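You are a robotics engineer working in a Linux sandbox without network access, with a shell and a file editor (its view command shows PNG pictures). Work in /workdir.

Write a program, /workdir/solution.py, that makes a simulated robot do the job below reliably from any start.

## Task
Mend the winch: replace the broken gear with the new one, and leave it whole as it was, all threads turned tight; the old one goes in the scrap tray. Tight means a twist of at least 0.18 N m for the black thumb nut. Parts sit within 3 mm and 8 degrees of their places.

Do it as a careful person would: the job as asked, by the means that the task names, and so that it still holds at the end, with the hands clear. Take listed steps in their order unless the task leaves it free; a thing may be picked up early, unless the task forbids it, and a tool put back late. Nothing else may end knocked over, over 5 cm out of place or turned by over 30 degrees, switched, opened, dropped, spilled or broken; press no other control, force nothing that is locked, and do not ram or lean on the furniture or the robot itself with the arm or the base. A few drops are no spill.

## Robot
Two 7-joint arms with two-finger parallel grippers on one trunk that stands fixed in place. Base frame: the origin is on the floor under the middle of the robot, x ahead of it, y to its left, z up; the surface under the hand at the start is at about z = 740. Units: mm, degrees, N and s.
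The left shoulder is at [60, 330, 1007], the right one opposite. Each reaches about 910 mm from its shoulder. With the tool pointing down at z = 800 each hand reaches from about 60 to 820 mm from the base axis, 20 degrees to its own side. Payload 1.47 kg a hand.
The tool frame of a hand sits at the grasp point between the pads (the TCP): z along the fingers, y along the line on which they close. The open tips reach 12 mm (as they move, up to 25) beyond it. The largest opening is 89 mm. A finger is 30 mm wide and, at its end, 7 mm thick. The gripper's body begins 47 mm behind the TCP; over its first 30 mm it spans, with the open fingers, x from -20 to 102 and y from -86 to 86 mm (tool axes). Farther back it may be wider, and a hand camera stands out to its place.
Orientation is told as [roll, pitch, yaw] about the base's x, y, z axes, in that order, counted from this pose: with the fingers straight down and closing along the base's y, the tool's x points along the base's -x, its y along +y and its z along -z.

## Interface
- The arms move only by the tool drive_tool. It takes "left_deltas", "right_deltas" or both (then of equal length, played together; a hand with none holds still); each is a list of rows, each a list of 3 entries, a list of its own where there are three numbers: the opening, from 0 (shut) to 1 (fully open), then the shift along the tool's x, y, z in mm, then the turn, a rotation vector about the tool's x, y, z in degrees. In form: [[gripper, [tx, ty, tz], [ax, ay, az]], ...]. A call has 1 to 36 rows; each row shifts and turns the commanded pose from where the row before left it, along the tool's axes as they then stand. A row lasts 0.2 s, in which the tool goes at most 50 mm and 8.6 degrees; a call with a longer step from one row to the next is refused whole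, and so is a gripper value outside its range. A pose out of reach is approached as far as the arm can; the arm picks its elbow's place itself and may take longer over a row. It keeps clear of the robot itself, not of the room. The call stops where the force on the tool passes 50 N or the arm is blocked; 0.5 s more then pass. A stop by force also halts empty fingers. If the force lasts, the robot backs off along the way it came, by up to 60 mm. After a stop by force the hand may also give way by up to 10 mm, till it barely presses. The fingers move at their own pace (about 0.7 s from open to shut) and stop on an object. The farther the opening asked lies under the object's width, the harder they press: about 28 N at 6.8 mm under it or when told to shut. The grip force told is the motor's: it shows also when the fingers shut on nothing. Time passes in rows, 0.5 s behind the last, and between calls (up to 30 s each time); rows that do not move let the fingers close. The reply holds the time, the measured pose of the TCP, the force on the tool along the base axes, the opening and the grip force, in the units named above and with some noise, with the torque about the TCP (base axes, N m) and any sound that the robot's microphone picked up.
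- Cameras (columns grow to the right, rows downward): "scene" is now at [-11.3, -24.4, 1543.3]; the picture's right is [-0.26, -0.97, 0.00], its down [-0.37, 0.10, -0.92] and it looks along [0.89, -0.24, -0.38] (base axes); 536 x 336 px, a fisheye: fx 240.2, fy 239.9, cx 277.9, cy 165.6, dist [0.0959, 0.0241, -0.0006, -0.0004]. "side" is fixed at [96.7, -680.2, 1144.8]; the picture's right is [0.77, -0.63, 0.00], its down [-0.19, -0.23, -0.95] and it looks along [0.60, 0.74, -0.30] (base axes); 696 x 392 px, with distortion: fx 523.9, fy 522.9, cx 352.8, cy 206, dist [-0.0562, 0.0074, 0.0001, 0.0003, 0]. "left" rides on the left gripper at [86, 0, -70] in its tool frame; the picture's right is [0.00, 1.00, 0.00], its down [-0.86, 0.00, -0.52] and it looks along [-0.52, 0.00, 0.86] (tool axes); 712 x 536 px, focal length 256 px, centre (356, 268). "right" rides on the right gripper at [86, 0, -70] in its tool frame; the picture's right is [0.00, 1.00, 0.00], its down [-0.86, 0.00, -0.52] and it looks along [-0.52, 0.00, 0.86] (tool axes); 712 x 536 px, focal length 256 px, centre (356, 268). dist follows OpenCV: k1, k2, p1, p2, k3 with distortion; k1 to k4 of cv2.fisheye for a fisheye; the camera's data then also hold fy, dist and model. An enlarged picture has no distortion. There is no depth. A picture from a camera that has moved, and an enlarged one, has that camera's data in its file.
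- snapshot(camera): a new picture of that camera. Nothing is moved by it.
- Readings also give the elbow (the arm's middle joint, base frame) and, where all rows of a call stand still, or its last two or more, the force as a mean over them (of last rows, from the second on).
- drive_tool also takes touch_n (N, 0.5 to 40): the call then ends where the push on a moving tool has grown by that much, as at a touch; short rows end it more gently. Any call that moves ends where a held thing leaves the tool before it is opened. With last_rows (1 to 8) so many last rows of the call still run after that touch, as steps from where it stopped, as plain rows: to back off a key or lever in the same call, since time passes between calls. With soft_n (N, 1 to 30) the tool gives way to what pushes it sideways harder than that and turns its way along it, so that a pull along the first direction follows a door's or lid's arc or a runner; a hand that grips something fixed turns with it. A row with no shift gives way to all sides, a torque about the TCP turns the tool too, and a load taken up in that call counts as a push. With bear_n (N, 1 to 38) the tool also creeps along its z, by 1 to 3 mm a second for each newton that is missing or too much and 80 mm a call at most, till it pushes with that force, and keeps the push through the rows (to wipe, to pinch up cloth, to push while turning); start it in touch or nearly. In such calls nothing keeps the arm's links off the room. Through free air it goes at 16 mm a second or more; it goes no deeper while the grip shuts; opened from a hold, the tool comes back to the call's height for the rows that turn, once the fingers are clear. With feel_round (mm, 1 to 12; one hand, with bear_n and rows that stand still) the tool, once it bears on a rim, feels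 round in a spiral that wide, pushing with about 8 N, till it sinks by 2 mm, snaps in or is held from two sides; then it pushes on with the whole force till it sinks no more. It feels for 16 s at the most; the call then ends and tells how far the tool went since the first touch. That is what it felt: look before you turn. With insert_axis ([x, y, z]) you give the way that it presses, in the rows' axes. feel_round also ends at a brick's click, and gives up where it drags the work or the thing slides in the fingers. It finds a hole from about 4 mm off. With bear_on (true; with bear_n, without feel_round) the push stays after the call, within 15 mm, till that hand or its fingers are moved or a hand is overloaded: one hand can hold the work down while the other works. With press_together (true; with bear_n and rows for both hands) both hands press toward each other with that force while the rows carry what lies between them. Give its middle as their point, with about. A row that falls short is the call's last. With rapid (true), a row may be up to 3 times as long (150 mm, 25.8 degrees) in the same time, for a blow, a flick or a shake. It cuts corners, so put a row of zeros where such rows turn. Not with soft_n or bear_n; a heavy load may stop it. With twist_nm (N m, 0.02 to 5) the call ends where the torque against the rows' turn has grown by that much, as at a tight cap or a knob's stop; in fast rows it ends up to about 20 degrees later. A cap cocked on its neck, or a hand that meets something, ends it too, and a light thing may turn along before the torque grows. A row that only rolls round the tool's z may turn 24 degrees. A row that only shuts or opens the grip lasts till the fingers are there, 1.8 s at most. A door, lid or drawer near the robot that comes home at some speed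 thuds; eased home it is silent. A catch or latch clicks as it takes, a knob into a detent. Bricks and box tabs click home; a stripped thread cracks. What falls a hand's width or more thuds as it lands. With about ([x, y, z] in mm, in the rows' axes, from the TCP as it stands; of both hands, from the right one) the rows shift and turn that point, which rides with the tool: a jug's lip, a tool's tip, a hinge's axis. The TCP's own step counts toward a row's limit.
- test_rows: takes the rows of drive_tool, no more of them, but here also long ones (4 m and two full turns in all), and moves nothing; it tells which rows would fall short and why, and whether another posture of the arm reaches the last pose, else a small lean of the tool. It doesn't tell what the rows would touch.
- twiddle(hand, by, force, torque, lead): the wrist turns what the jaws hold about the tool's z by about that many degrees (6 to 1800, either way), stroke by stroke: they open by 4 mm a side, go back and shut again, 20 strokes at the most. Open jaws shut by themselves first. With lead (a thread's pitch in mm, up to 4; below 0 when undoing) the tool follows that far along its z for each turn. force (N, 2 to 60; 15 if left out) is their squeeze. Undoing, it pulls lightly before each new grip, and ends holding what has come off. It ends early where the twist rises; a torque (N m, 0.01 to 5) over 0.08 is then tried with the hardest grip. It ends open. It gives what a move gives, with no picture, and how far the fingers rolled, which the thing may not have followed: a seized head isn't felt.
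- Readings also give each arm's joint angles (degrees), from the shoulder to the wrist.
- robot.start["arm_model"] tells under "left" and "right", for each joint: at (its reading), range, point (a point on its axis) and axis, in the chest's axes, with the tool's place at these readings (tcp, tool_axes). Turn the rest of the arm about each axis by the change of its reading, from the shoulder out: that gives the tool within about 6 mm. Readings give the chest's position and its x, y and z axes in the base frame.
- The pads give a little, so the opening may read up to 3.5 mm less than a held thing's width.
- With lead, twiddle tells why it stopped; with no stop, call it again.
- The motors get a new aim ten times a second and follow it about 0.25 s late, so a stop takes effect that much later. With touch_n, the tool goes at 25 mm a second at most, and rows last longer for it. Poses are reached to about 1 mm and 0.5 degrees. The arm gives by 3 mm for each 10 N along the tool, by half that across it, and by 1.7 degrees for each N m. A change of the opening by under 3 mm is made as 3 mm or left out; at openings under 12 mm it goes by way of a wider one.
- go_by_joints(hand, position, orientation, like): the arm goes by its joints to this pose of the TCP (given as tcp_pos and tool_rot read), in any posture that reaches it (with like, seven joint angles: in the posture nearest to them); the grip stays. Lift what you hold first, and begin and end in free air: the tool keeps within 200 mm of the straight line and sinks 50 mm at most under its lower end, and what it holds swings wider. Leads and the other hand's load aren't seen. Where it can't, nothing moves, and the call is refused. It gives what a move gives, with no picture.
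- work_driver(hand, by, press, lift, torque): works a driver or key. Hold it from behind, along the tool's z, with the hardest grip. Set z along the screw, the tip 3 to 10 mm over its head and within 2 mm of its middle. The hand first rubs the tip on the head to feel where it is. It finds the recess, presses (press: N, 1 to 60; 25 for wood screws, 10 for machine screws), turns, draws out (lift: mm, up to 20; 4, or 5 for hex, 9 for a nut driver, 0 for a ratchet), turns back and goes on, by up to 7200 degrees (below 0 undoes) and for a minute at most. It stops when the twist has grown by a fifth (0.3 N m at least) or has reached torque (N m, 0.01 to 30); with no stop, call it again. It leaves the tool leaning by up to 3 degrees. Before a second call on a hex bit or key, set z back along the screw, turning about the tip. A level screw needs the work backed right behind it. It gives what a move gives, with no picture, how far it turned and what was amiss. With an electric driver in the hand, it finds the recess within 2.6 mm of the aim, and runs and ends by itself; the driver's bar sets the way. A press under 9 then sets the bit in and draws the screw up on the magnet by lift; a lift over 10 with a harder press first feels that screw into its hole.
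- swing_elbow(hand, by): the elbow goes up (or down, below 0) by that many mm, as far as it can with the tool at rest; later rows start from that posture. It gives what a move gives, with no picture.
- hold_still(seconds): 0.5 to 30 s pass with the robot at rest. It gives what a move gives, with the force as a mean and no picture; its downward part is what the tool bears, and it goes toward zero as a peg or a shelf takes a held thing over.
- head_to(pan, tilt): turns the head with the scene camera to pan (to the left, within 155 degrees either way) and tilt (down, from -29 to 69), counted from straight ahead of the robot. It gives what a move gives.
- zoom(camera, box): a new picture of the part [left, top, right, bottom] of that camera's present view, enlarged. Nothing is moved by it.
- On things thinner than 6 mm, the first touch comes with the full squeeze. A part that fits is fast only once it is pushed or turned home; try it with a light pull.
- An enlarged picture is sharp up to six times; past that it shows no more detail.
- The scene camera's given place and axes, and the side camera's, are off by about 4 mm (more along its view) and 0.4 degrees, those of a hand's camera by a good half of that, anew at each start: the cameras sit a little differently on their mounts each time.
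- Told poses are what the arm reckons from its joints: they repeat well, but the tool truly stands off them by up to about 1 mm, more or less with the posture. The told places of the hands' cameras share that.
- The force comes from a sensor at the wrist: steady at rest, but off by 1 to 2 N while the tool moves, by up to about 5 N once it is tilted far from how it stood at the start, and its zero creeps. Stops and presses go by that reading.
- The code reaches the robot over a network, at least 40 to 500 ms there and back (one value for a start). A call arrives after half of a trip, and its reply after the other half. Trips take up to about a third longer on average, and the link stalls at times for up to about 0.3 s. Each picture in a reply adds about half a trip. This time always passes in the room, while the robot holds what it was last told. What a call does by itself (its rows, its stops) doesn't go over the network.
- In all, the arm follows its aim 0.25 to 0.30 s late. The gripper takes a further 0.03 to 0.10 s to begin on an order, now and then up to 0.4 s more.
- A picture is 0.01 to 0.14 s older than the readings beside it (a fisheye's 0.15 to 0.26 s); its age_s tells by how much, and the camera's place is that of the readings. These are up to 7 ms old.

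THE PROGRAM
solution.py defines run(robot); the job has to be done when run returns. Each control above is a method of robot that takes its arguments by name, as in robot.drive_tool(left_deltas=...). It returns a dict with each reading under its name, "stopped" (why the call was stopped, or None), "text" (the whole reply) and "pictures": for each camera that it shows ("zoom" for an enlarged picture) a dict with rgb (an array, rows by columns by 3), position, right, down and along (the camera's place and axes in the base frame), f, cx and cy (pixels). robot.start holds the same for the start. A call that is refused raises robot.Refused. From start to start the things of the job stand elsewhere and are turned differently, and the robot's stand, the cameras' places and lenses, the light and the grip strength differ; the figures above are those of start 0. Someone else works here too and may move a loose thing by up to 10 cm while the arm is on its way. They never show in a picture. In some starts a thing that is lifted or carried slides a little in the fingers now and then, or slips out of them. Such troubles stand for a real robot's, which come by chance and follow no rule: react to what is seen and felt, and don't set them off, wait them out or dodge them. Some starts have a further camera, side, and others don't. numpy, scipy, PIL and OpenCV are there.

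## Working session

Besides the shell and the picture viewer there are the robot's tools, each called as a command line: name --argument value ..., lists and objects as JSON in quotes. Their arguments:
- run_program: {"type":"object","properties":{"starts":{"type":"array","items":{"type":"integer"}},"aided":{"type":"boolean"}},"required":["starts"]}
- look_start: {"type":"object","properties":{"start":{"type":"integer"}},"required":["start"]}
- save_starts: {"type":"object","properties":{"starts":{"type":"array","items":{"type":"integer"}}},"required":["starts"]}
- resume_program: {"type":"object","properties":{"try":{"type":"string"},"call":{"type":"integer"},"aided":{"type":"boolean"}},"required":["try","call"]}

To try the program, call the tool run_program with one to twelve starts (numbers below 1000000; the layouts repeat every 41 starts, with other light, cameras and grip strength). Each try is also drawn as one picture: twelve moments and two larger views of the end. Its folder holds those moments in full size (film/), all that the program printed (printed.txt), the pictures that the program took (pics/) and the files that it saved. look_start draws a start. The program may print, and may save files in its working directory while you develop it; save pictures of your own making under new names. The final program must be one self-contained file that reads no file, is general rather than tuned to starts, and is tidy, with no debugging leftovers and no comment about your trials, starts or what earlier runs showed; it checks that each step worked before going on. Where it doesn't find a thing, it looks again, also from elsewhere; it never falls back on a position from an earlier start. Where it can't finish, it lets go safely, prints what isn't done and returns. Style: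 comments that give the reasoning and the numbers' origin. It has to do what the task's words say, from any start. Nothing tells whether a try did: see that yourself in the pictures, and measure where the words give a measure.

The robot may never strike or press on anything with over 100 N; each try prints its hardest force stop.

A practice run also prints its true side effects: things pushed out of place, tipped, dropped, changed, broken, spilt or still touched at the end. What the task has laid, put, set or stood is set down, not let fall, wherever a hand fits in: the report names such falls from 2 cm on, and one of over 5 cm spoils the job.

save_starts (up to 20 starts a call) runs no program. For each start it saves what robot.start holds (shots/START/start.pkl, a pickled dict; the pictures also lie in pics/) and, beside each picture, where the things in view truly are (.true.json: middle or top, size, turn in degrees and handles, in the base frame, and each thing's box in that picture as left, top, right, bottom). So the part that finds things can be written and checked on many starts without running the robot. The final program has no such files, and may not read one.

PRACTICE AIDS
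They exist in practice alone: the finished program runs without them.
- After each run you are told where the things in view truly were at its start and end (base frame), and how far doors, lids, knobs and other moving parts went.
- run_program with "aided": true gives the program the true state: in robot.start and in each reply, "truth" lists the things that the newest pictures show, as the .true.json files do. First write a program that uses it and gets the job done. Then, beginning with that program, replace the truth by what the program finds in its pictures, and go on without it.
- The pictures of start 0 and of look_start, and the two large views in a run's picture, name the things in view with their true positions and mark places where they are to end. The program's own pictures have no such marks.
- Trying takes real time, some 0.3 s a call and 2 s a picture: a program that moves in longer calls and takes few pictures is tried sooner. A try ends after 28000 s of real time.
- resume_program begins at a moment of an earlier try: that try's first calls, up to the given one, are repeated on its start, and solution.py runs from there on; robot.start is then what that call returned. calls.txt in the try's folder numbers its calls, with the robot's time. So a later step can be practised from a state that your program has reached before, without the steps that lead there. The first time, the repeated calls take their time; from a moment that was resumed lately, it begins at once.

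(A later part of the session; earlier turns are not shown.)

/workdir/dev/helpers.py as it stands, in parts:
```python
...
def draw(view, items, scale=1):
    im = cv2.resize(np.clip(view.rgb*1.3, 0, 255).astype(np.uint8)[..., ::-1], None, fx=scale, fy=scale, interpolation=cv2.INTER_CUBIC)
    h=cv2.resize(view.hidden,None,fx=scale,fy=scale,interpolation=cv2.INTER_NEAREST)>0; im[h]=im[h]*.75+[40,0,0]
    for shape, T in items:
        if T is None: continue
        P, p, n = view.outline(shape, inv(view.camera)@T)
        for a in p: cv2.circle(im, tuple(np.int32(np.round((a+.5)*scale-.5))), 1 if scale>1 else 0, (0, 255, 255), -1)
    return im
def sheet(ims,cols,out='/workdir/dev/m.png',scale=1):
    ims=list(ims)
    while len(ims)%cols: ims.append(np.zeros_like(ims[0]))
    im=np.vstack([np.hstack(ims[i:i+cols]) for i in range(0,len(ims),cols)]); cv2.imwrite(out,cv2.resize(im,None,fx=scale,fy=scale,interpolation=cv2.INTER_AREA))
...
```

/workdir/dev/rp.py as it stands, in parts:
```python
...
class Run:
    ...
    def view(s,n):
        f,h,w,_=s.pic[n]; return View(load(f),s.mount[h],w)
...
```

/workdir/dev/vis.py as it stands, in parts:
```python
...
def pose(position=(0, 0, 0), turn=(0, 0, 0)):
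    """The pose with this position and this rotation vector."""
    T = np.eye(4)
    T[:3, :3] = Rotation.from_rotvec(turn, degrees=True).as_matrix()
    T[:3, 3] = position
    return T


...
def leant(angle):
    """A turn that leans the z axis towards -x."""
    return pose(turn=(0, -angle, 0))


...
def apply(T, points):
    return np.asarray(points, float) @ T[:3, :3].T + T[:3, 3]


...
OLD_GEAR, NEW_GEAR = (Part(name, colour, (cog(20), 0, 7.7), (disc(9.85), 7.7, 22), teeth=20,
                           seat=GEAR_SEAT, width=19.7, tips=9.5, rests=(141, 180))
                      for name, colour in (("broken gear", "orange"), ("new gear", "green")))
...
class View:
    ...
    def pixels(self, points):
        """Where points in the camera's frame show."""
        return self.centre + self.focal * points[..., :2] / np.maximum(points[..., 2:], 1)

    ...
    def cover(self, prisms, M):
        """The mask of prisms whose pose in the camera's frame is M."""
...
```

```bash
cd /workdir; for s in 51 58 62; do echo == $s; L=runs/019_start$s/log.txt; n=$(grep -n DROP $L | tail -1 | cut -d: -f1); tail -n +$n $L | grep -h 'DROP\|FOUND\|!!!\|< plan\|> drag\|> move\|FIT see_a\|> search\|snapshot' | grep -v 'share 0\.[01]' | cut -c1-230 | head -24; done
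```

```text
== 51
 639.2 DROP broken gear at [-19.    -0.31  96.69]
 641.2 !!! set_down Mishap('dropped on purpose')
 645.9 > search broken gear [626.92  -0.3  940.23]
 649.0    #354 snapshot right
 651.8    #356 snapshot right
 654.9    #358 snapshot right
 657.8    #360 snapshot right
 663.0    #362 snapshot right
 665.8    #364 snapshot right
 670.3    #366 snapshot right
 673.2    #368 snapshot right
 680.5    #371 snapshot left
 683.3    #373 snapshot left
 688.0    #375 snapshot left
 690.8    #377 snapshot left
 690.8   FIT see_anywhere broken gear n 1 share 0.46 [402.21  13.2  741.36] yaw 9.6 tilt 0.0 moved [-0.14 -0.17  1.36  0.    0.   12.08] TRUE [405.0, 13.0, 751.0] yaw -98.0 tilt 0 z [740.0, 762.0]
 690.8   FIT see_anywhere broken gear n 8 share 0.24 [406.32  15.95 762.86] yaw -154.2 tilt 141.0  TRUE [405.0, 13.0, 751.0] yaw -98.0 tilt 0 z [740.0, 762.0]
 690.8   FIT see_anywhere broken gear n 1 share 0.46 [402.09  13.08 749.71] yaw 171.6 tilt 180.0 moved [ -0.26  -0.28 -12.29  -0.    -0.    -5.9 ] TRUE [405.0, 13.0, 751.0] yaw -98.0 tilt 0 z [740.0, 762.0]
 690.8   FIT see_anywhere broken gear n 1 share 0.46 [402.24  13.23 741.2 ] yaw 9.6 tilt 0.0 moved [-1.86  3.28  1.2   0.    0.   13.75] TRUE [405.0, 13.0, 751.0] yaw -98.0 tilt 0 z [740.0, 762.0]
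 690.8   FIT see_anywhere broken gear n 8 share 0.25 [399.45   8.1  763.55] yaw 39.4 tilt 141.0  TRUE [405.0, 13.0, 751.0] yaw -98.0 tilt 0 z [740.0, 762.0]
 690.8   FIT see_anywhere broken gear n 1 share 0.44 [402.07  13.03 749.87] yaw 171.7 tilt 180.0 moved [ -2.03   3.09 -12.13   0.     0.    -4.15] TRUE [405.0, 13.0, 751.0] yaw -98.0 tilt 0 z [740.0, 762.0]
 690.8   FIT see_anywhere broken gear n 1 share 0.46 [402.22  13.22 741.48] yaw -8.4 tilt 1.1 moved [-0.14 -0.15  1.48  0.9  -0.7  -5.91] TRUE [405.0, 13.0, 751.0] yaw -98.0 tilt 0 z [740.0, 762.0]
 690.8   FIT see_anywhere broken gear n 1 share 0.46 [402.32  13.25 741.14] yaw 9.5 tilt 1.1 moved [-1.78  3.31  1.14  0.17 -1.08 13.67] TRUE [405.0, 13.0, 751.0] yaw -98.0 tilt 0 z [740.0, 762.0]
 690.8   FIT see_anywhere broken gear n 1 share 0.45 [402.31  13.24 741.19] yaw -8.5 tilt 1.0 moved [  3.38   0.64 -10.81   0.45  -0.94  -6.02] TRUE [405.0, 13.0, 751.0] yaw -98.0 tilt 0 z [740.0, 762.0]
== 58
 636.8 DROP broken gear at [-4.74 -0.15 96.45]
 638.8 !!! set_down Mishap('dropped on purpose')
 643.8 > search broken gear [591.55 -49.3  940.23]
 646.7    #343 snapshot right
 649.6    #345 snapshot right
 649.6   FIT see_anywhere broken gear n 1 share 0.21 [600.8  -51.15 796.41] yaw 17.3 tilt 17.1 moved [-12.7    2.02  23.41 -10.35 -13.71  13.21] TRUE [589.0, -50.0, 819.0] yaw -87.0 tilt 47 z [792.0, 845.0]
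 649.6   FIT see_anywhere broken gear n 1 share 0.31 [596.52 -50.64 804.2 ] yaw 0.2 tilt 17.0 moved [ -3.79   0.01   8.2   -5.31 -16.16  -3.34] TRUE [589.0, -50.0, 819.0] yaw -87.0 tilt 47 z [792.0, 845.0]
 649.6   FIT see_anywhere broken gear n 1 share 0.30 [594.26 -50.34 807.33] yaw 54.5 tilt 11.2 moved [ -3.16   3.63  11.33  -3.92 -10.48   0.18] TRUE [589.0, -50.0, 819.0] yaw -87.0 tilt 47 z [792.0, 845.0]
 649.6   FIT see_anywhere broken gear n 1 share 0.34 [593.95 -50.11 808.38] yaw 0.5 tilt 15.3 moved [  2.53  -1.16  -3.12  -3.34 -14.93  -2.66] TRUE [589.0, -50.0, 819.0] yaw -87.0 tilt 47 z [792.0, 845.0]
 649.6   FIT see_anywhere broken gear n 1 share 0.23 [599.49 -50.24 803.98] yaw 60.6 tilt 10.7 moved [ 3.89 -4.85 -7.52 -9.94 -3.86  6.98] TRUE [589.0, -50.0, 819.0] yaw -87.0 tilt 47 z [792.0, 845.0]
 654.9    #347 snapshot right
 657.9    #349 snapshot right
 657.9   FIT see_anywhere broken gear n 1 share 0.23 [603.05 -54.33 797.87] yaw 76.7 tilt 10.0 moved [-15.46   0.09  24.87   1.66  -9.82  -3.02] TRUE [589.0, -50.0, 819.0] yaw -87.0 tilt 47 z [792.0, 845.0]
 657.9   FIT see_anywhere broken gear n 1 share 0.20 [603.62 -54.48 794.91] yaw 5.7 tilt 10.7 moved [ -4.08   9.98  21.91   2.69 -10.32   6.42] TRUE [589.0, -50.0, 819.0] yaw -87.0 tilt 47 z [792.0, 845.0]
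 657.9   FIT see_anywhere broken gear n 1 share 0.30 [599.46 -48.78 803.86] yaw 78.8 tilt 11.0 moved [ -0.98   3.28   7.86 -10.31  -3.96  -0.08] TRUE [589.0, -50.0, 819.0] yaw -87.0 tilt 47 z [792.0, 845.0]
 657.9   FIT see_anywhere broken gear n 1 share 0.40 [595.73 -50.79 806.09] yaw 0.4 tilt 24.2 moved [ -3.78   1.38  10.09   0.16 -24.18   0.88] TRUE [589.0, -50.0, 819.0] yaw -87.0 tilt 47 z [792.0, 845.0]
 657.9   FIT see_anywhere broken gear n 1 share 0.40 [595.49 -50.73 806.5 ] yaw 90.6 tilt 25.1 moved [  7.22  -0.26  -5.    -1.66 -25.08  10.97] TRUE [589.0, -50.0, 819.0] yaw -87.0 tilt 47 z [792.0, 845.0]
 657.9   FIT see_anywhere broken gear n 1 share 0.32 [599.76 -48.88 803.94] yaw 8.1 tilt 9.3 moved [ 5.76 -5.01 -7.56 -8.63 -3.44  8.39] TRUE [589.0, -50.0, 819.0] yaw -87.0 tilt 47 z [792.0, 845.0]
 664.7    #351 snapshot right
 667.7    #353 snapshot right
 674.5    #355 snapshot right
 677.4    #357 snapshot right
 677.4   FIT see_anywhere broken gear n 1 share 0.20 [600.42 -41.92 796.74] yaw -26.6 tilt 5.2 moved [ 0.21  1.1   0.74 -2.9  -4.28 14.53] TRUE [589.0, -50.0, 819.0] yaw -87.0 tilt 47 z [792.0, 845.0]
 685.1    #360 snapshot left
== 62
1243.8 DROP new gear at [-28.75   0.    96.39]
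1245.6 !!! put_on Mishap('dropped on purpose')
1250.2 > search new gear [568.6  -48.66 940.19]
1253.4    #721 snapshot left
1256.2    #723 snapshot left
1256.2   FIT see_anywhere new gear n 8 share 0.29 [460.88 -40.58 765.82] yaw -11.2 tilt 141.0  TRUE [468.0, -40.0, 760.0] yaw -71.0 tilt 126 z [724.0, 795.0]
1256.2   FIT see_anywhere new gear n 8 share 0.29 [460.29 -40.59 765.73] yaw -13.4 tilt 141.0  TRUE [468.0, -40.0, 760.0] yaw -71.0 tilt 126 z [724.0, 795.0]
1261.4    #725 snapshot left
1264.3    #727 snapshot left
1264.3   FIT see_anywhere new gear n 8 share 0.30 [460.63 -40.42 766.54] yaw -11.7 tilt 141.0  TRUE [468.0, -40.0, 760.0] yaw -71.0 tilt 126 z [724.0, 795.0]
1264.3   FIT see_anywhere new gear n 8 share 0.27 [460.83 -40.71 766.58] yaw -13.0 tilt 141.0  TRUE [468.0, -40.0, 760.0] yaw -71.0 tilt 126 z [724.0, 795.0]
1271.4    #729 snapshot left
1274.1    #731 snapshot left
1282.6    #734 snapshot right
1285.4    #736 snapshot right
1292.6    #739 snapshot left
1295.3    #741 snapshot left
1295.3   FIT see_anywhere new gear n 8 share 0.36 [460.48 -43.18 764.45] yaw 11.4 tilt 141.0  TRUE [468.0, -40.0, 760.0] yaw -71.0 tilt 126 z [724.0, 795.0]
1303.6    #744 snapshot right
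1306.3    #746 snapshot right
1306.3   FIT see_anywhere new gear n 1 share 0.31 [469.24 -40.1  746.47] yaw -82.5 tilt 0.0 moved [-7.1  -0.48  6.47  0.    0.    5.93] TRUE [468.0, -40.0, 760.0] yaw -71.0 tilt 126 z [724.0, 795.0]
1306.3   FIT see_anywhere new gear n 8 share 0.42 [462.52 -40.49 763.3 ] yaw -14.3 tilt 141.0  TRUE [468.0, -40.0, 760.0] yaw -71.0 tilt 126 z [724.0, 795.0]
1306.3   FIT see_anywhere new gear n 1 share 0.24 [469.71 -41.97 764.36] yaw 84.2 tilt 180.0 moved [-6.63 -2.36  2.36 -0.    0.   -7.45] TRUE [468.0, -40.0, 760.0] yaw -71.0 tilt 126 z [724.0, 795.0]
1306.3   FIT see_anywhere new gear n 1 share 0.30 [469.59 -40.37 745.71] yaw 61.0 tilt 0.0 moved [-1.7   5.48  5.71  0.    0.    0.63] TRUE [468.0, -40.0, 760.0] yaw -71.0 tilt 126 z [724.0, 795.0]
```

```bash
cd /workdir; s=56; L=runs/019_start$s/log.txt; n=$(grep -n DROP $L | tail -1 | cut -d: -f1); tail -n +$n $L | grep -h 'DROP\|FOUND\|!!!\|< plan\|> drag\|> move\|FIT see_a\|> search\|snapshot' | grep -v 'share 0\.[01]' | cut -c1-230 | head -70; grep -h '!!!\|< plan\|> drag' $L | tail -32 | cut -c1-120 | head -14; echo; grep -B14 'not to 28' $L | cut -c1-250 | head -30
```

```text
 576.3 DROP new gear at [-70.    -0.06  96.33]
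 578.1 !!! put_on Mishap('dropped on purpose')
 582.7 > search new gear [526.29  49.58 940.19]
 585.7    #351 snapshot left
 588.4    #353 snapshot left
 588.4   FIT see_anywhere new gear n 1 share 0.26 [493.45  48.84 746.43] yaw 28.5 tilt 0.0 moved [-1.29 -0.83  6.43  0.    0.   19.61] TRUE [489.0, 50.0, 754.0] yaw -115.0 tilt 158 z [730.0, 777.0]
 588.4   FIT see_anywhere new gear n 8 share 0.39 [494.71  49.12 764.09] yaw 169.4 tilt 141.0  TRUE [489.0, 50.0, 754.0] yaw -115.0 tilt 158 z [730.0, 777.0]
 588.4   FIT see_anywhere new gear n 1 share 0.39 [492.92  49.34 763.79] yaw -171.7 tilt 180.0 moved [-1.82 -0.33  1.79  0.    0.   -0.58] TRUE [489.0, 50.0, 754.0] yaw -115.0 tilt 158 z [730.0, 777.0]
 588.4   FIT see_anywhere new gear n 1 share 0.35 [491.81  50.01 749.69] yaw 78.8 tilt 0.0 moved [ 0.47 -4.07  9.69  0.    0.   13.72] TRUE [489.0, 50.0, 754.0] yaw -115.0 tilt 158 z [730.0, 777.0]
 588.4   FIT see_anywhere new gear n 8 share 0.40 [493.93  48.33 762.72] yaw 151.2 tilt 141.0  TRUE [489.0, 50.0, 754.0] yaw -115.0 tilt 158 z [730.0, 777.0]
 588.4   FIT see_anywhere new gear n 1 share 0.42 [492.77  49.54 763.73] yaw -118.0 tilt 180.0 moved [ 1.43 -4.54  1.73 -0.   -0.   -3.11] TRUE [489.0, 50.0, 754.0] yaw -115.0 tilt 158 z [730.0, 777.0]
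 588.4   FIT see_anywhere new gear n 1 share 0.78 [490.87  49.1  757.07] yaw 29.1 tilt 20.9 moved [-3.87 -0.57 17.07  4.97 20.41 18.19] TRUE [489.0, 50.0, 754.0] yaw -115.0 tilt 158 z [730.0, 777.0]
 588.4   FIT see_anywhere new gear n 1 share 0.77 [490.88  49.09 757.12] yaw 81.6 tilt 21.0 moved [-0.46 -4.99 17.12  4.55 20.58 16.04] TRUE [489.0, 50.0, 754.0] yaw -115.0 tilt 158 z [730.0, 777.0]
 588.4   FIT see_anywhere new gear n 1 share 0.78 [490.86  49.08 757.19] yaw 10.2 tilt 21.1 moved [-0.83  0.35  5.19  1.55 21.    0.36] TRUE [489.0, 50.0, 754.0] yaw -115.0 tilt 158 z [730.0, 777.0]
 588.4   FIT see_anywhere new gear n 1 share 0.78 [490.87  49.11 757.11] yaw 64.6 tilt 21.0 moved [-1.56  0.03  5.11  1.13 20.94 -1.82] TRUE [489.0, 50.0, 754.0] yaw -115.0 tilt 158 z [730.0, 777.0]
 588.4   FIT see_anywhere new gear n 1 share 0.78 [490.86  49.09 757.14] yaw 29.0 tilt 20.9 moved [  4.52   1.98 -15.86   4.71  20.42  18.15] TRUE [489.0, 50.0, 754.0] yaw -115.0 tilt 158 z [730.0, 777.0]
 588.4   FIT see_anywhere new gear n 1 share 0.78 [490.85  49.07 757.23] yaw 64.6 tilt 21.2 moved [ -3.48   8.74 -15.77   1.05  21.14  -1.83] TRUE [489.0, 50.0, 754.0] yaw -115.0 tilt 158 z [730.0, 777.0]
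 588.4   FIT see_anywhere new gear n 1 share 0.78 [490.89  49.05 757.28] yaw 10.2 tilt 20.7 moved [ 10.41   3.73 -38.72   1.54  20.69   0.39] TRUE [489.0, 50.0, 754.0] yaw -115.0 tilt 158 z [730.0, 777.0]
 588.4   FIT see_anywhere new gear n 1 share 0.77 [490.86  49.06 757.3 ] yaw 81.5 tilt 21.0 moved [ -5.57  18.3  -38.7    4.41  20.6   15.96] TRUE [489.0, 50.0, 754.0] yaw -115.0 tilt 158 z [730.0, 777.0]
 588.4 FOUND new gear [-102.13   -1.1    27.43] abs [494.77  48.78 767.56] tilt 21 TRUE [489.0, 50.0, 754.0] yaw -115.0 tilt 158 z [730.0, 777.0]
 588.4 > move new gear winch
 588.4 < plan ['left', '[501.22  47.71 791.96] yaw -170.4 tilt 165.0'] cpu 2.3
 597.5    #356 snapshot left
 597.5   FIT see_again new gear n 1 share 0.86 [490.93  49.07 757.28] yaw 28.7 tilt 20.7 moved [ 0.04  0.01  0.    4.26 -0.08 17.15] TRUE [489.0, 50.0, 754.0] yaw -115.0 tilt 158 z [730.0, 777.0]
 601.4    #360 snapshot left
 601.4   FIT see_again new gear n 1 share 0.76 [490.83  49.   757.28] yaw 29.0 tilt 20.7 moved [-0.1  -0.07  0.    2.12 -0.04 -0.4 ] TRUE [489.0, 50.0, 754.0] yaw -115.0 tilt 158 z [730.0, 777.0]
 604.1 !!! take Mishap('the fingers closed to 0 mm, not to 20')
 608.7 > search new gear [490.83  49.   757.28]
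 610.0    #368 snapshot left
 612.8    #370 snapshot left
 612.8   FIT see_anywhere new gear n 1 share 0.33 [492.05  49.28 748.07] yaw 9.2 tilt 0.0 moved [-4.53 -0.84  8.07  0.    0.    2.05] TRUE [489.0, 50.0, 754.0] yaw -115.0 tilt 158 z [730.0, 777.0]
 612.8   FIT see_anywhere new gear n 8 share 0.33 [497.24  49.87 767.13] yaw 168.0 tilt 141.0  TRUE [489.0, 50.0, 754.0] yaw -115.0 tilt 158 z [730.0, 777.0]
 612.8   FIT see_anywhere new gear n 1 share 0.38 [492.72  50.   761.15] yaw -172.3 tilt 180.0 moved [-3.86 -0.12 -0.85 -0.    0.    0.58] TRUE [489.0, 50.0, 754.0] yaw -115.0 tilt 158 z [730.0, 777.0]
 612.8   FIT see_anywhere new gear n 1 share 0.33 [491.71  50.01 748.9 ] yaw 43.1 tilt 0.0 moved [-1.8  -4.31  8.9   0.    0.    9.02] TRUE [489.0, 50.0, 754.0] yaw -115.0 tilt 158 z [730.0, 777.0]
 612.8   FIT see_anywhere new gear n 8 share 0.35 [497.53  49.12 767.55] yaw 170.4 tilt 141.0  TRUE [489.0, 50.0, 754.0] yaw -115.0 tilt 158 z [730.0, 777.0]
 612.8   FIT see_anywhere new gear n 1 share 0.40 [492.7   49.98 761.13] yaw -154.3 tilt 180.0 moved [-0.81 -4.35 -0.87 -0.   -0.   -8.32] TRUE [489.0, 50.0, 754.0] yaw -115.0 tilt 158 z [730.0, 777.0]
 612.8   FIT see_anywhere new gear n 1 share 0.82 [491.09  49.29 756.65] yaw 10.5 tilt 21.6 moved [-5.49 -0.84 16.65  2.34 21.43  2.33] TRUE [489.0, 50.0, 754.0] yaw -115.0 tilt 158 z [730.0, 777.0]
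 612.8   FIT see_anywhere new gear n 1 share 0.83 [491.1   49.28 756.68] yaw 47.5 tilt 21.6 moved [-2.41 -5.04 16.68  4.17 21.24 11.28] TRUE [489.0, 50.0, 754.0] yaw -115.0 tilt 158 z [730.0, 777.0]
 612.8   FIT see_anywhere new gear n 1 share 0.84 [491.06  49.27 756.73] yaw 10.5 tilt 21.6 moved [-0.42 -0.08  4.73  2.35 21.46  2.31] TRUE [489.0, 50.0, 754.0] yaw -115.0 tilt 158 z [730.0, 777.0]
 612.8   FIT see_anywhere new gear n 1 share 0.83 [491.05  49.27 756.79] yaw 47.5 tilt 21.6 moved [-1.33 -0.01  4.79  4.05 21.24 11.28] TRUE [489.0, 50.0, 754.0] yaw -115.0 tilt 158 z [730.0, 777.0]
 612.8   FIT see_anywhere new gear n 1 share 0.82 [491.05  49.24 756.8 ] yaw 29.4 tilt 21.6 moved [  8.51   1.25 -16.2    5.65  20.97  20.12] TRUE [489.0, 50.0, 754.0] yaw -115.0 tilt 158 z [730.0, 777.0]
 612.8   FIT see_anywhere new gear n 1 share 0.83 [491.05  49.25 756.81] yaw 47.5 tilt 21.6 moved [  0.62   8.8  -16.19   4.03  21.22  11.31] TRUE [489.0, 50.0, 754.0] yaw -115.0 tilt 158 z [730.0, 777.0]
 612.8   FIT see_anywhere new gear n 1 share 0.83 [491.    49.21 756.94] yaw 29.4 tilt 21.7 moved [ 18.24   2.71 -39.06   5.73  21.03  20.08] TRUE [489.0, 50.0, 754.0] yaw -115.0 tilt 158 z [730.0, 777.0]
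 612.8   FIT see_anywhere new gear n 1 share 0.82 [491.04  49.24 756.89] yaw 47.5 tilt 21.7 moved [  2.77  18.46 -39.11   4.15  21.31  11.3 ] TRUE [489.0, 50.0, 754.0] yaw -115.0 tilt 158 z [730.0, 777.0]
 612.8   FIT see_anywhere new gear n 1 share 0.20 [483.86  35.83 791.32] yaw 35.0 tilt 21.0 moved [ -2.96  11.57 -20.18 -15.28  14.46   1.79] TRUE [489.0, 50.0, 754.0] yaw -115.0 tilt 158 z [730.0, 777.0]
 612.8 FOUND new gear [-101.8    -0.73   26.86] abs [495.09  48.91 766.96] tilt 22 TRUE [489.0, 50.0, 754.0] yaw -115.0 tilt 158 z [730.0, 777.0]
 612.8 > move new gear winch
 612.8 < plan ['left', '[499.9   47.17 793.25] yaw -170.7 tilt 169.6'] cpu 2.6
 621.5    #373 snapshot left
 621.5   FIT see_again new gear n 1 share 0.89 [490.95  49.43 756.73] yaw 10.5 tilt 21.6 moved [-0.11  0.15  0.   -0.   -0.   -0.03] TRUE [489.0, 50.0, 754.0] yaw -115.0 tilt 158 z [730.0, 777.0]
 625.4    #377 snapshot left
 625.4   FIT see_again new gear n 1 share 0.68 [490.84  49.38 756.73] yaw 10.5 tilt 21.6 moved [-0.1  -0.05  0.   -0.    0.    0.06] TRUE [489.0, 50.0, 754.0] yaw -115.0 tilt 158 z [730.0, 777.0]
 627.9 !!! take Mishap('the fingers closed to 0 mm, not to 20')
 632.5 > search new gear [490.84  49.38 756.73]
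 633.7    #385 snapshot left
 636.4    #387 snapshot left
 636.4   FIT see_anywhere new gear n 1 share 0.34 [492.02  49.98 747.91] yaw 8.1 tilt 0.0 moved [-3.92  0.06  7.91  0.    0.   12.8 ] TRUE [489.0, 50.0, 754.0] yaw -115.0 tilt 158 z [730.0, 777.0]
 636.4   FIT see_anywhere new gear n 8 share 0.31 [495.57  48.66 764.62] yaw 172.3 tilt 141.0  TRUE [489.0, 50.0, 754.0] yaw -115.0 tilt 158 z [730.0, 777.0]
 636.4   FIT see_anywhere new gear n 1 share 0.38 [491.82  49.45 760.5 ] yaw 170.2 tilt 180.0 moved [-4.12 -0.48 -1.5  -0.    0.   -5.15] TRUE [489.0, 50.0, 754.0] yaw -115.0 tilt 158 z [730.0, 777.0]
 636.4   FIT see_anywhere new gear n 1 share 0.35 [491.94  49.94 748.37] yaw -9.7 tilt 0.0 moved [-1.39 -3.09  8.37  0.    0.    2.96] TRUE [489.0, 50.0, 754.0] yaw -115.0 tilt 158 z [730.0, 777.0]
 636.4   FIT see_anywhere new gear n 8 share 0.34 [494.74  48.99 764.22] yaw 169.8 tilt 141.0  TRUE [489.0, 50.0, 754.0] yaw -115.0 tilt 158 z [730.0, 777.0]
 636.4   FIT see_anywhere new gear n 1 share 0.39 [492.12  49.92 761.32] yaw 169.6 tilt 180.0 moved [-1.22 -3.11 -0.68  0.    0.    2.32] TRUE [489.0, 50.0, 754.0] yaw -115.0 tilt 158 z [730.0, 777.0]
 636.4   FIT see_anywhere new gear n 1 share 0.83 [490.82  49.21 757.01] yaw 10.0 tilt 20.7 moved [-5.12 -0.72 17.01  3.82 20.4  13.69] TRUE [489.0, 50.0, 754.0] yaw -115.0 tilt 158 z [730.0, 777.0]
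 636.4   FIT see_anywhere new gear n 1 share 0.84 [490.82  49.22 757.  ] yaw 10.0 tilt 20.7 moved [-2.51 -3.81 17.    5.2  20.15 21.66] TRUE [489.0, 50.0, 754.0] yaw -115.0 tilt 158 z [730.0, 777.0]
 636.4   FIT see_anywhere new gear n 1 share 0.83 [490.81  49.2  757.03] yaw 10.0 tilt 20.7 moved [ 0.02  0.06  5.03  3.76 20.39 13.7 ] TRUE [489.0, 50.0, 754.0] yaw -115.0 tilt 158 z [730.0, 777.0]
 636.4   FIT see_anywhere new gear n 1 share 0.84 [490.83  49.22 756.99] yaw 10.1 tilt 20.7 moved [-1.53  1.13  4.99  5.25 20.17 21.67] TRUE [489.0, 50.0, 754.0] yaw -115.0 tilt 158 z [730.0, 777.0]
 636.4   FIT see_anywhere new gear n 1 share 0.83 [490.82  49.22 757.01] yaw 10.0 tilt 20.7 moved [  9.03   1.47 -15.99   3.8   20.41  13.7 ] TRUE [489.0, 50.0, 754.0] yaw -115.0 tilt 158 z [730.0, 777.0]
 636.4   FIT see_anywhere new gear n 1 share 0.83 [490.8   49.19 757.07] yaw 10.0 tilt 20.7 moved [  0.16   9.72 -15.93   5.09  20.19  21.65] TRUE [489.0, 50.0, 754.0] yaw -115.0 tilt 158 z [730.0, 777.0]
 636.4   FIT see_anywhere new gear n 1 share 0.82 [490.8   49.18 757.16] yaw 10.0 tilt 20.7 moved [ 18.87   2.94 -38.84   3.66  20.44  13.69] TRUE [489.0, 50.0, 754.0] yaw -115.0 tilt 158 z [730.0, 777.0]
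 636.4   FIT see_anywhere new gear n 1 share 0.83 [490.81  49.18 757.14] yaw 10.0 tilt 20.7 moved [  2.05  19.17 -38.86   5.21  20.19  21.64] TRUE [489.0, 50.0, 754.0] yaw -115.0 tilt 158 z [730.0, 777.0]
1181.7 !!! take Mishap('the fingers closed to 0 mm, not to 20')
1190.4 < plan ['left', '[501.56  47.92 791.62] yaw -170.5 tilt 164.7'] cpu 2.4
1190.4 > drag new gear
1190.4 < plan_drag ['left', '[494.97  48.95 807.5 ] yaw -172.9 tilt 180.0', array([-28.3 , -28.27,   0.  ])] cpu 0.4
1212.7 < plan ['left', '[499.31  47.84 793.1 ] yaw -172.9 tilt 170.7'] cpu 2.3
1227.8 !!! take Mishap('the fingers closed to 0 mm, not to 20')
1236.3 < plan ['left', '[499.15  47.46 793.54] yaw -174.9 tilt 170.6'] cpu 2.2
1251.1 !!! take Mishap('the fingers closed to 0 mm, not to 20')
1259.7 < plan ['left', '[497.52  47.45 796.12] yaw -175.1 tilt 175.4'] cpu 2.3
1259.7 > drag new gear
1259.7 < plan_drag ['left', '[494.77  48.77 808.39] yaw -172.9 tilt 180.0', array([-40.  ,  -0.01,   0.  ])] cpu 0.4
1281.5 < plan ['left', '[501.31  48.45 790.95] yaw -170.4 tilt 164.9'] cpu 2.3
1296.3 !!! take Mishap('the fingers closed to 0 mm, not to 20')
1305.1 < plan ['left', '[499.1   47.65 794.16] yaw -174.8 tilt 170.4'] cpu 2.4

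 358.1 > approach left bridge plate [490.08  77.81 765.67] yaw -87.4 tilt 180.0
 360.2    #215 l drive 1  [571.5, 36.1, 900.4] [-0.1, 0.2, 80.1] F [0.2, -0.2, 0.1] Tz 0.0 w 40.3 q7 -79.4 el [191, 201, 1241] 
 360.2 > park right
 362.1    #216 l drive 7  [490.2, 78.2, 846.0] [0.3, 0.0, 92.8] F [0.4, 0.0, 0.1] Tz 0.0 w 40.3 q7 -65.8 el [147, 232, 1274] 
 362.1    #217 snapshot left
 362.1    #218 zoom left
 362.1   FIT see_again red bridge plate n 1 share 1.00 [491.59  55.91 740.  ] yaw 2.6 tilt 0.0 moved [ 0.49  0.28  0.    0.    0.   -0.06] TRUE [491.0, 43.0, 743.0] yaw -87.0 tilt 0 z [740.0, 746.0]
 363.8    #219 l drive 3  [490.3, 78.4, 790.6] [-0.2, 0.0, 92.7] F [0.5, -0.3, 0.2] Tz 0.0 w 40.3 q7 -69.0 el [166, 209, 1258] 
 366.2    #220 l drive 9 {'touch_n': 8.0} [491.4, 78.7, 767.8] [-0.5, 0.1, 92.8] F [-0.4, 1.1, 4.0] Tz 0.05 w 40.3 q7 -70.3 el [175, 200, 1249] 
 366.2    #221 snapshot left
 366.2    #222 zoom left
 366.2   FIT see_again red bridge plate n 1 share 1.00 [491.65  56.26 740.  ] yaw 2.6 tilt 0.0 moved [0.06 0.35 0.   0.   0.   0.03] TRUE [491.0, 43.0, 743.0] yaw -87.0 tilt 0 z [740.0, 746.0]
 367.8    #223 l drive 3 {'touch_n': 8.0} [491.5, 78.7, 768.0] [-0.2, -0.2, 92.5] F [-1.4, 2.4, 8.0] Tz 0.08 w 40.3 q7 -70.4 el [176, 200, 1248] 
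 369.0    #224 l drive 1  [493.0, 75.8, 770.1] [-0.1, 0.1, 92.1] F [1.5, -1.4, 10.8] Tz 0.02 w 0.0 q7 -70.8 el [176, 200, 1248] 
 369.0 !!! take Mishap('the fingers closed to 0 mm, not to 28')
```

```bash
cd /workdir/dev; cat rp.py; cat > t18.py <<'EOF'
from rp import *
ims=[]
def crop(v,shape,T,s=90):
    im=draw(v,[(shape,T)],3); c=v.pixels(apply(inv(v.camera)@T,shape.middle))*3
    x,y=np.clip(c.astype(int),[240,180],[im.shape[1]-240,im.shape[0]-180]); return im[y-180:y+180,x-240:x+240]
r=Run('019_start51'); T=pose((402.2,13.2,740),(0,0,9.6))
for n in (375,377):
    v=r.view(n); ims.append(crop(v,OLD_GEAR,T))
    hsv=cv2.cvtColor(v.rgb,cv2.COLOR_RGB2HSV); m=v.cover(OLD_GEAR.prisms,inv(v.camera)@T)&~v.hidden>0; print(np.percentile(hsv[m],[5,25,50,75,95],axis=0).T.round(2).tolist())
r=Run('019_start58'); T=pose((595.7,-50.8,806),(0,-24,0))
for n in (347,349): ims.append(crop(r.view(n),OLD_GEAR,T))
r=Run('019_start62'); T=pose((462.5,-40.5,763.3),(0,0,-14))@leant(141)
for n in (744,746): ims.append(crop(r.view(n),NEW_GEAR,T))
sheet(ims,2)
EOF
python3 t18.py
```

```text
"""Replay helper: views of a run by my log's call number."""
from helpers import *
import re
class Run:
    def __init__(s,name):
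        s.dir='/workdir/runs/'+name; s.lines=open(s.dir+'/log.txt').read().split('\n')
        files=sorted(f for f in glob.glob(s.dir+'/pics/*.png') if not os.path.basename(f).startswith('000'))
        files.sort(key=lambda f:int(os.path.basename(f).split('_')[0]))
        s.pic={}; mount={'l':TOLD_MOUNT,'r':TOLD_MOUNT}; w={'l':89,'r':89}; k=0; cal=None; winch=None
        for l in s.lines:
            m=re.search(r'#(\d+) ([lr]) .* w ([\d.]+) q7',l)
            if m: w[m[2]]=float(m[3])
            m=re.search(r'> calibrate (.)',l)
            if m: cal=m[1]
            m=re.search(r'^\s*[\d.]+\s+mount \[(.*?)\]',l)
            if m: mount[cal]=nudged(TOLD_MOUNT,np.array(m[1].split(),float))
            m=re.search(r'(?:winch|FIT board share \S+) \[(.*?)\] yaw (\S+)',l)
            if m and ('mount' in l or 'FIT board' in l): winch=pose(np.array(m[1].split(),float),(0,0,float(m[2])))
            m=re.search(r'#(\d+) (snapshot|zoom) (.)',l)
            if m and k<len(files): s.pic[int(m[1])]=(files[k],m[3],w[m[3]],winch); k+=1
        s.mount=mount; s.n=(k,len(files))
    def view(s,n):
        f,h,w,_=s.pic[n]; return View(load(f),s.mount[h],w)
    def winch(s,n): return s.pic[n][3]
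def drawm(view,shape,T,scale=1):
    im=draw(view,[],scale); M=inv(view.camera)@T
    P,p,n=view.outline(shape,M)
    for a in p: cv2.circle(im,tuple(np.int32(np.round((a+.5)*scale-.5))),1,(0,0,255),-1)
    span=max(2.0,view.focal/max(norm(apply(M,shape.middle)),80))
    P,e,n,c=view.match(shape,M,span)
    for a in e: cv2.circle(im,tuple(np.int32(np.round((a+.5)*scale-.5))),1,(0,255,255),-1)
    return im
def fits(r,pat):
    """(zoom or snapshot call number, share, pose, line) of logged fits that match."""
    out=[]; last=None
    for l in r.lines:
        m=re.search(r'#(\d+) (zoom|snapshot)',l)
        if m: last=int(m[1])
        m=re.search(r'share (\S+) \[(.*?)\] yaw (\S+)',l)
        if m and re.search(pat,l): out.append((last,float(m[1]),pose(np.array(m[2].split(),float),(0,0,float(m[3]))),l))
    return out
[[13.37, 21.16, 22.21, 23.0, 24.18], [0.34, 0.8, 0.86, 0.88, 0.91], [70.49, 95.45, 109.8, 120.39, 129.53]]
[[11.68, 20.49, 21.93, 22.86, 220.18], [0.25, 0.79, 0.87, 0.89, 0.92], [55.96, 78.84, 94.91, 106.67, 118.95]]
```

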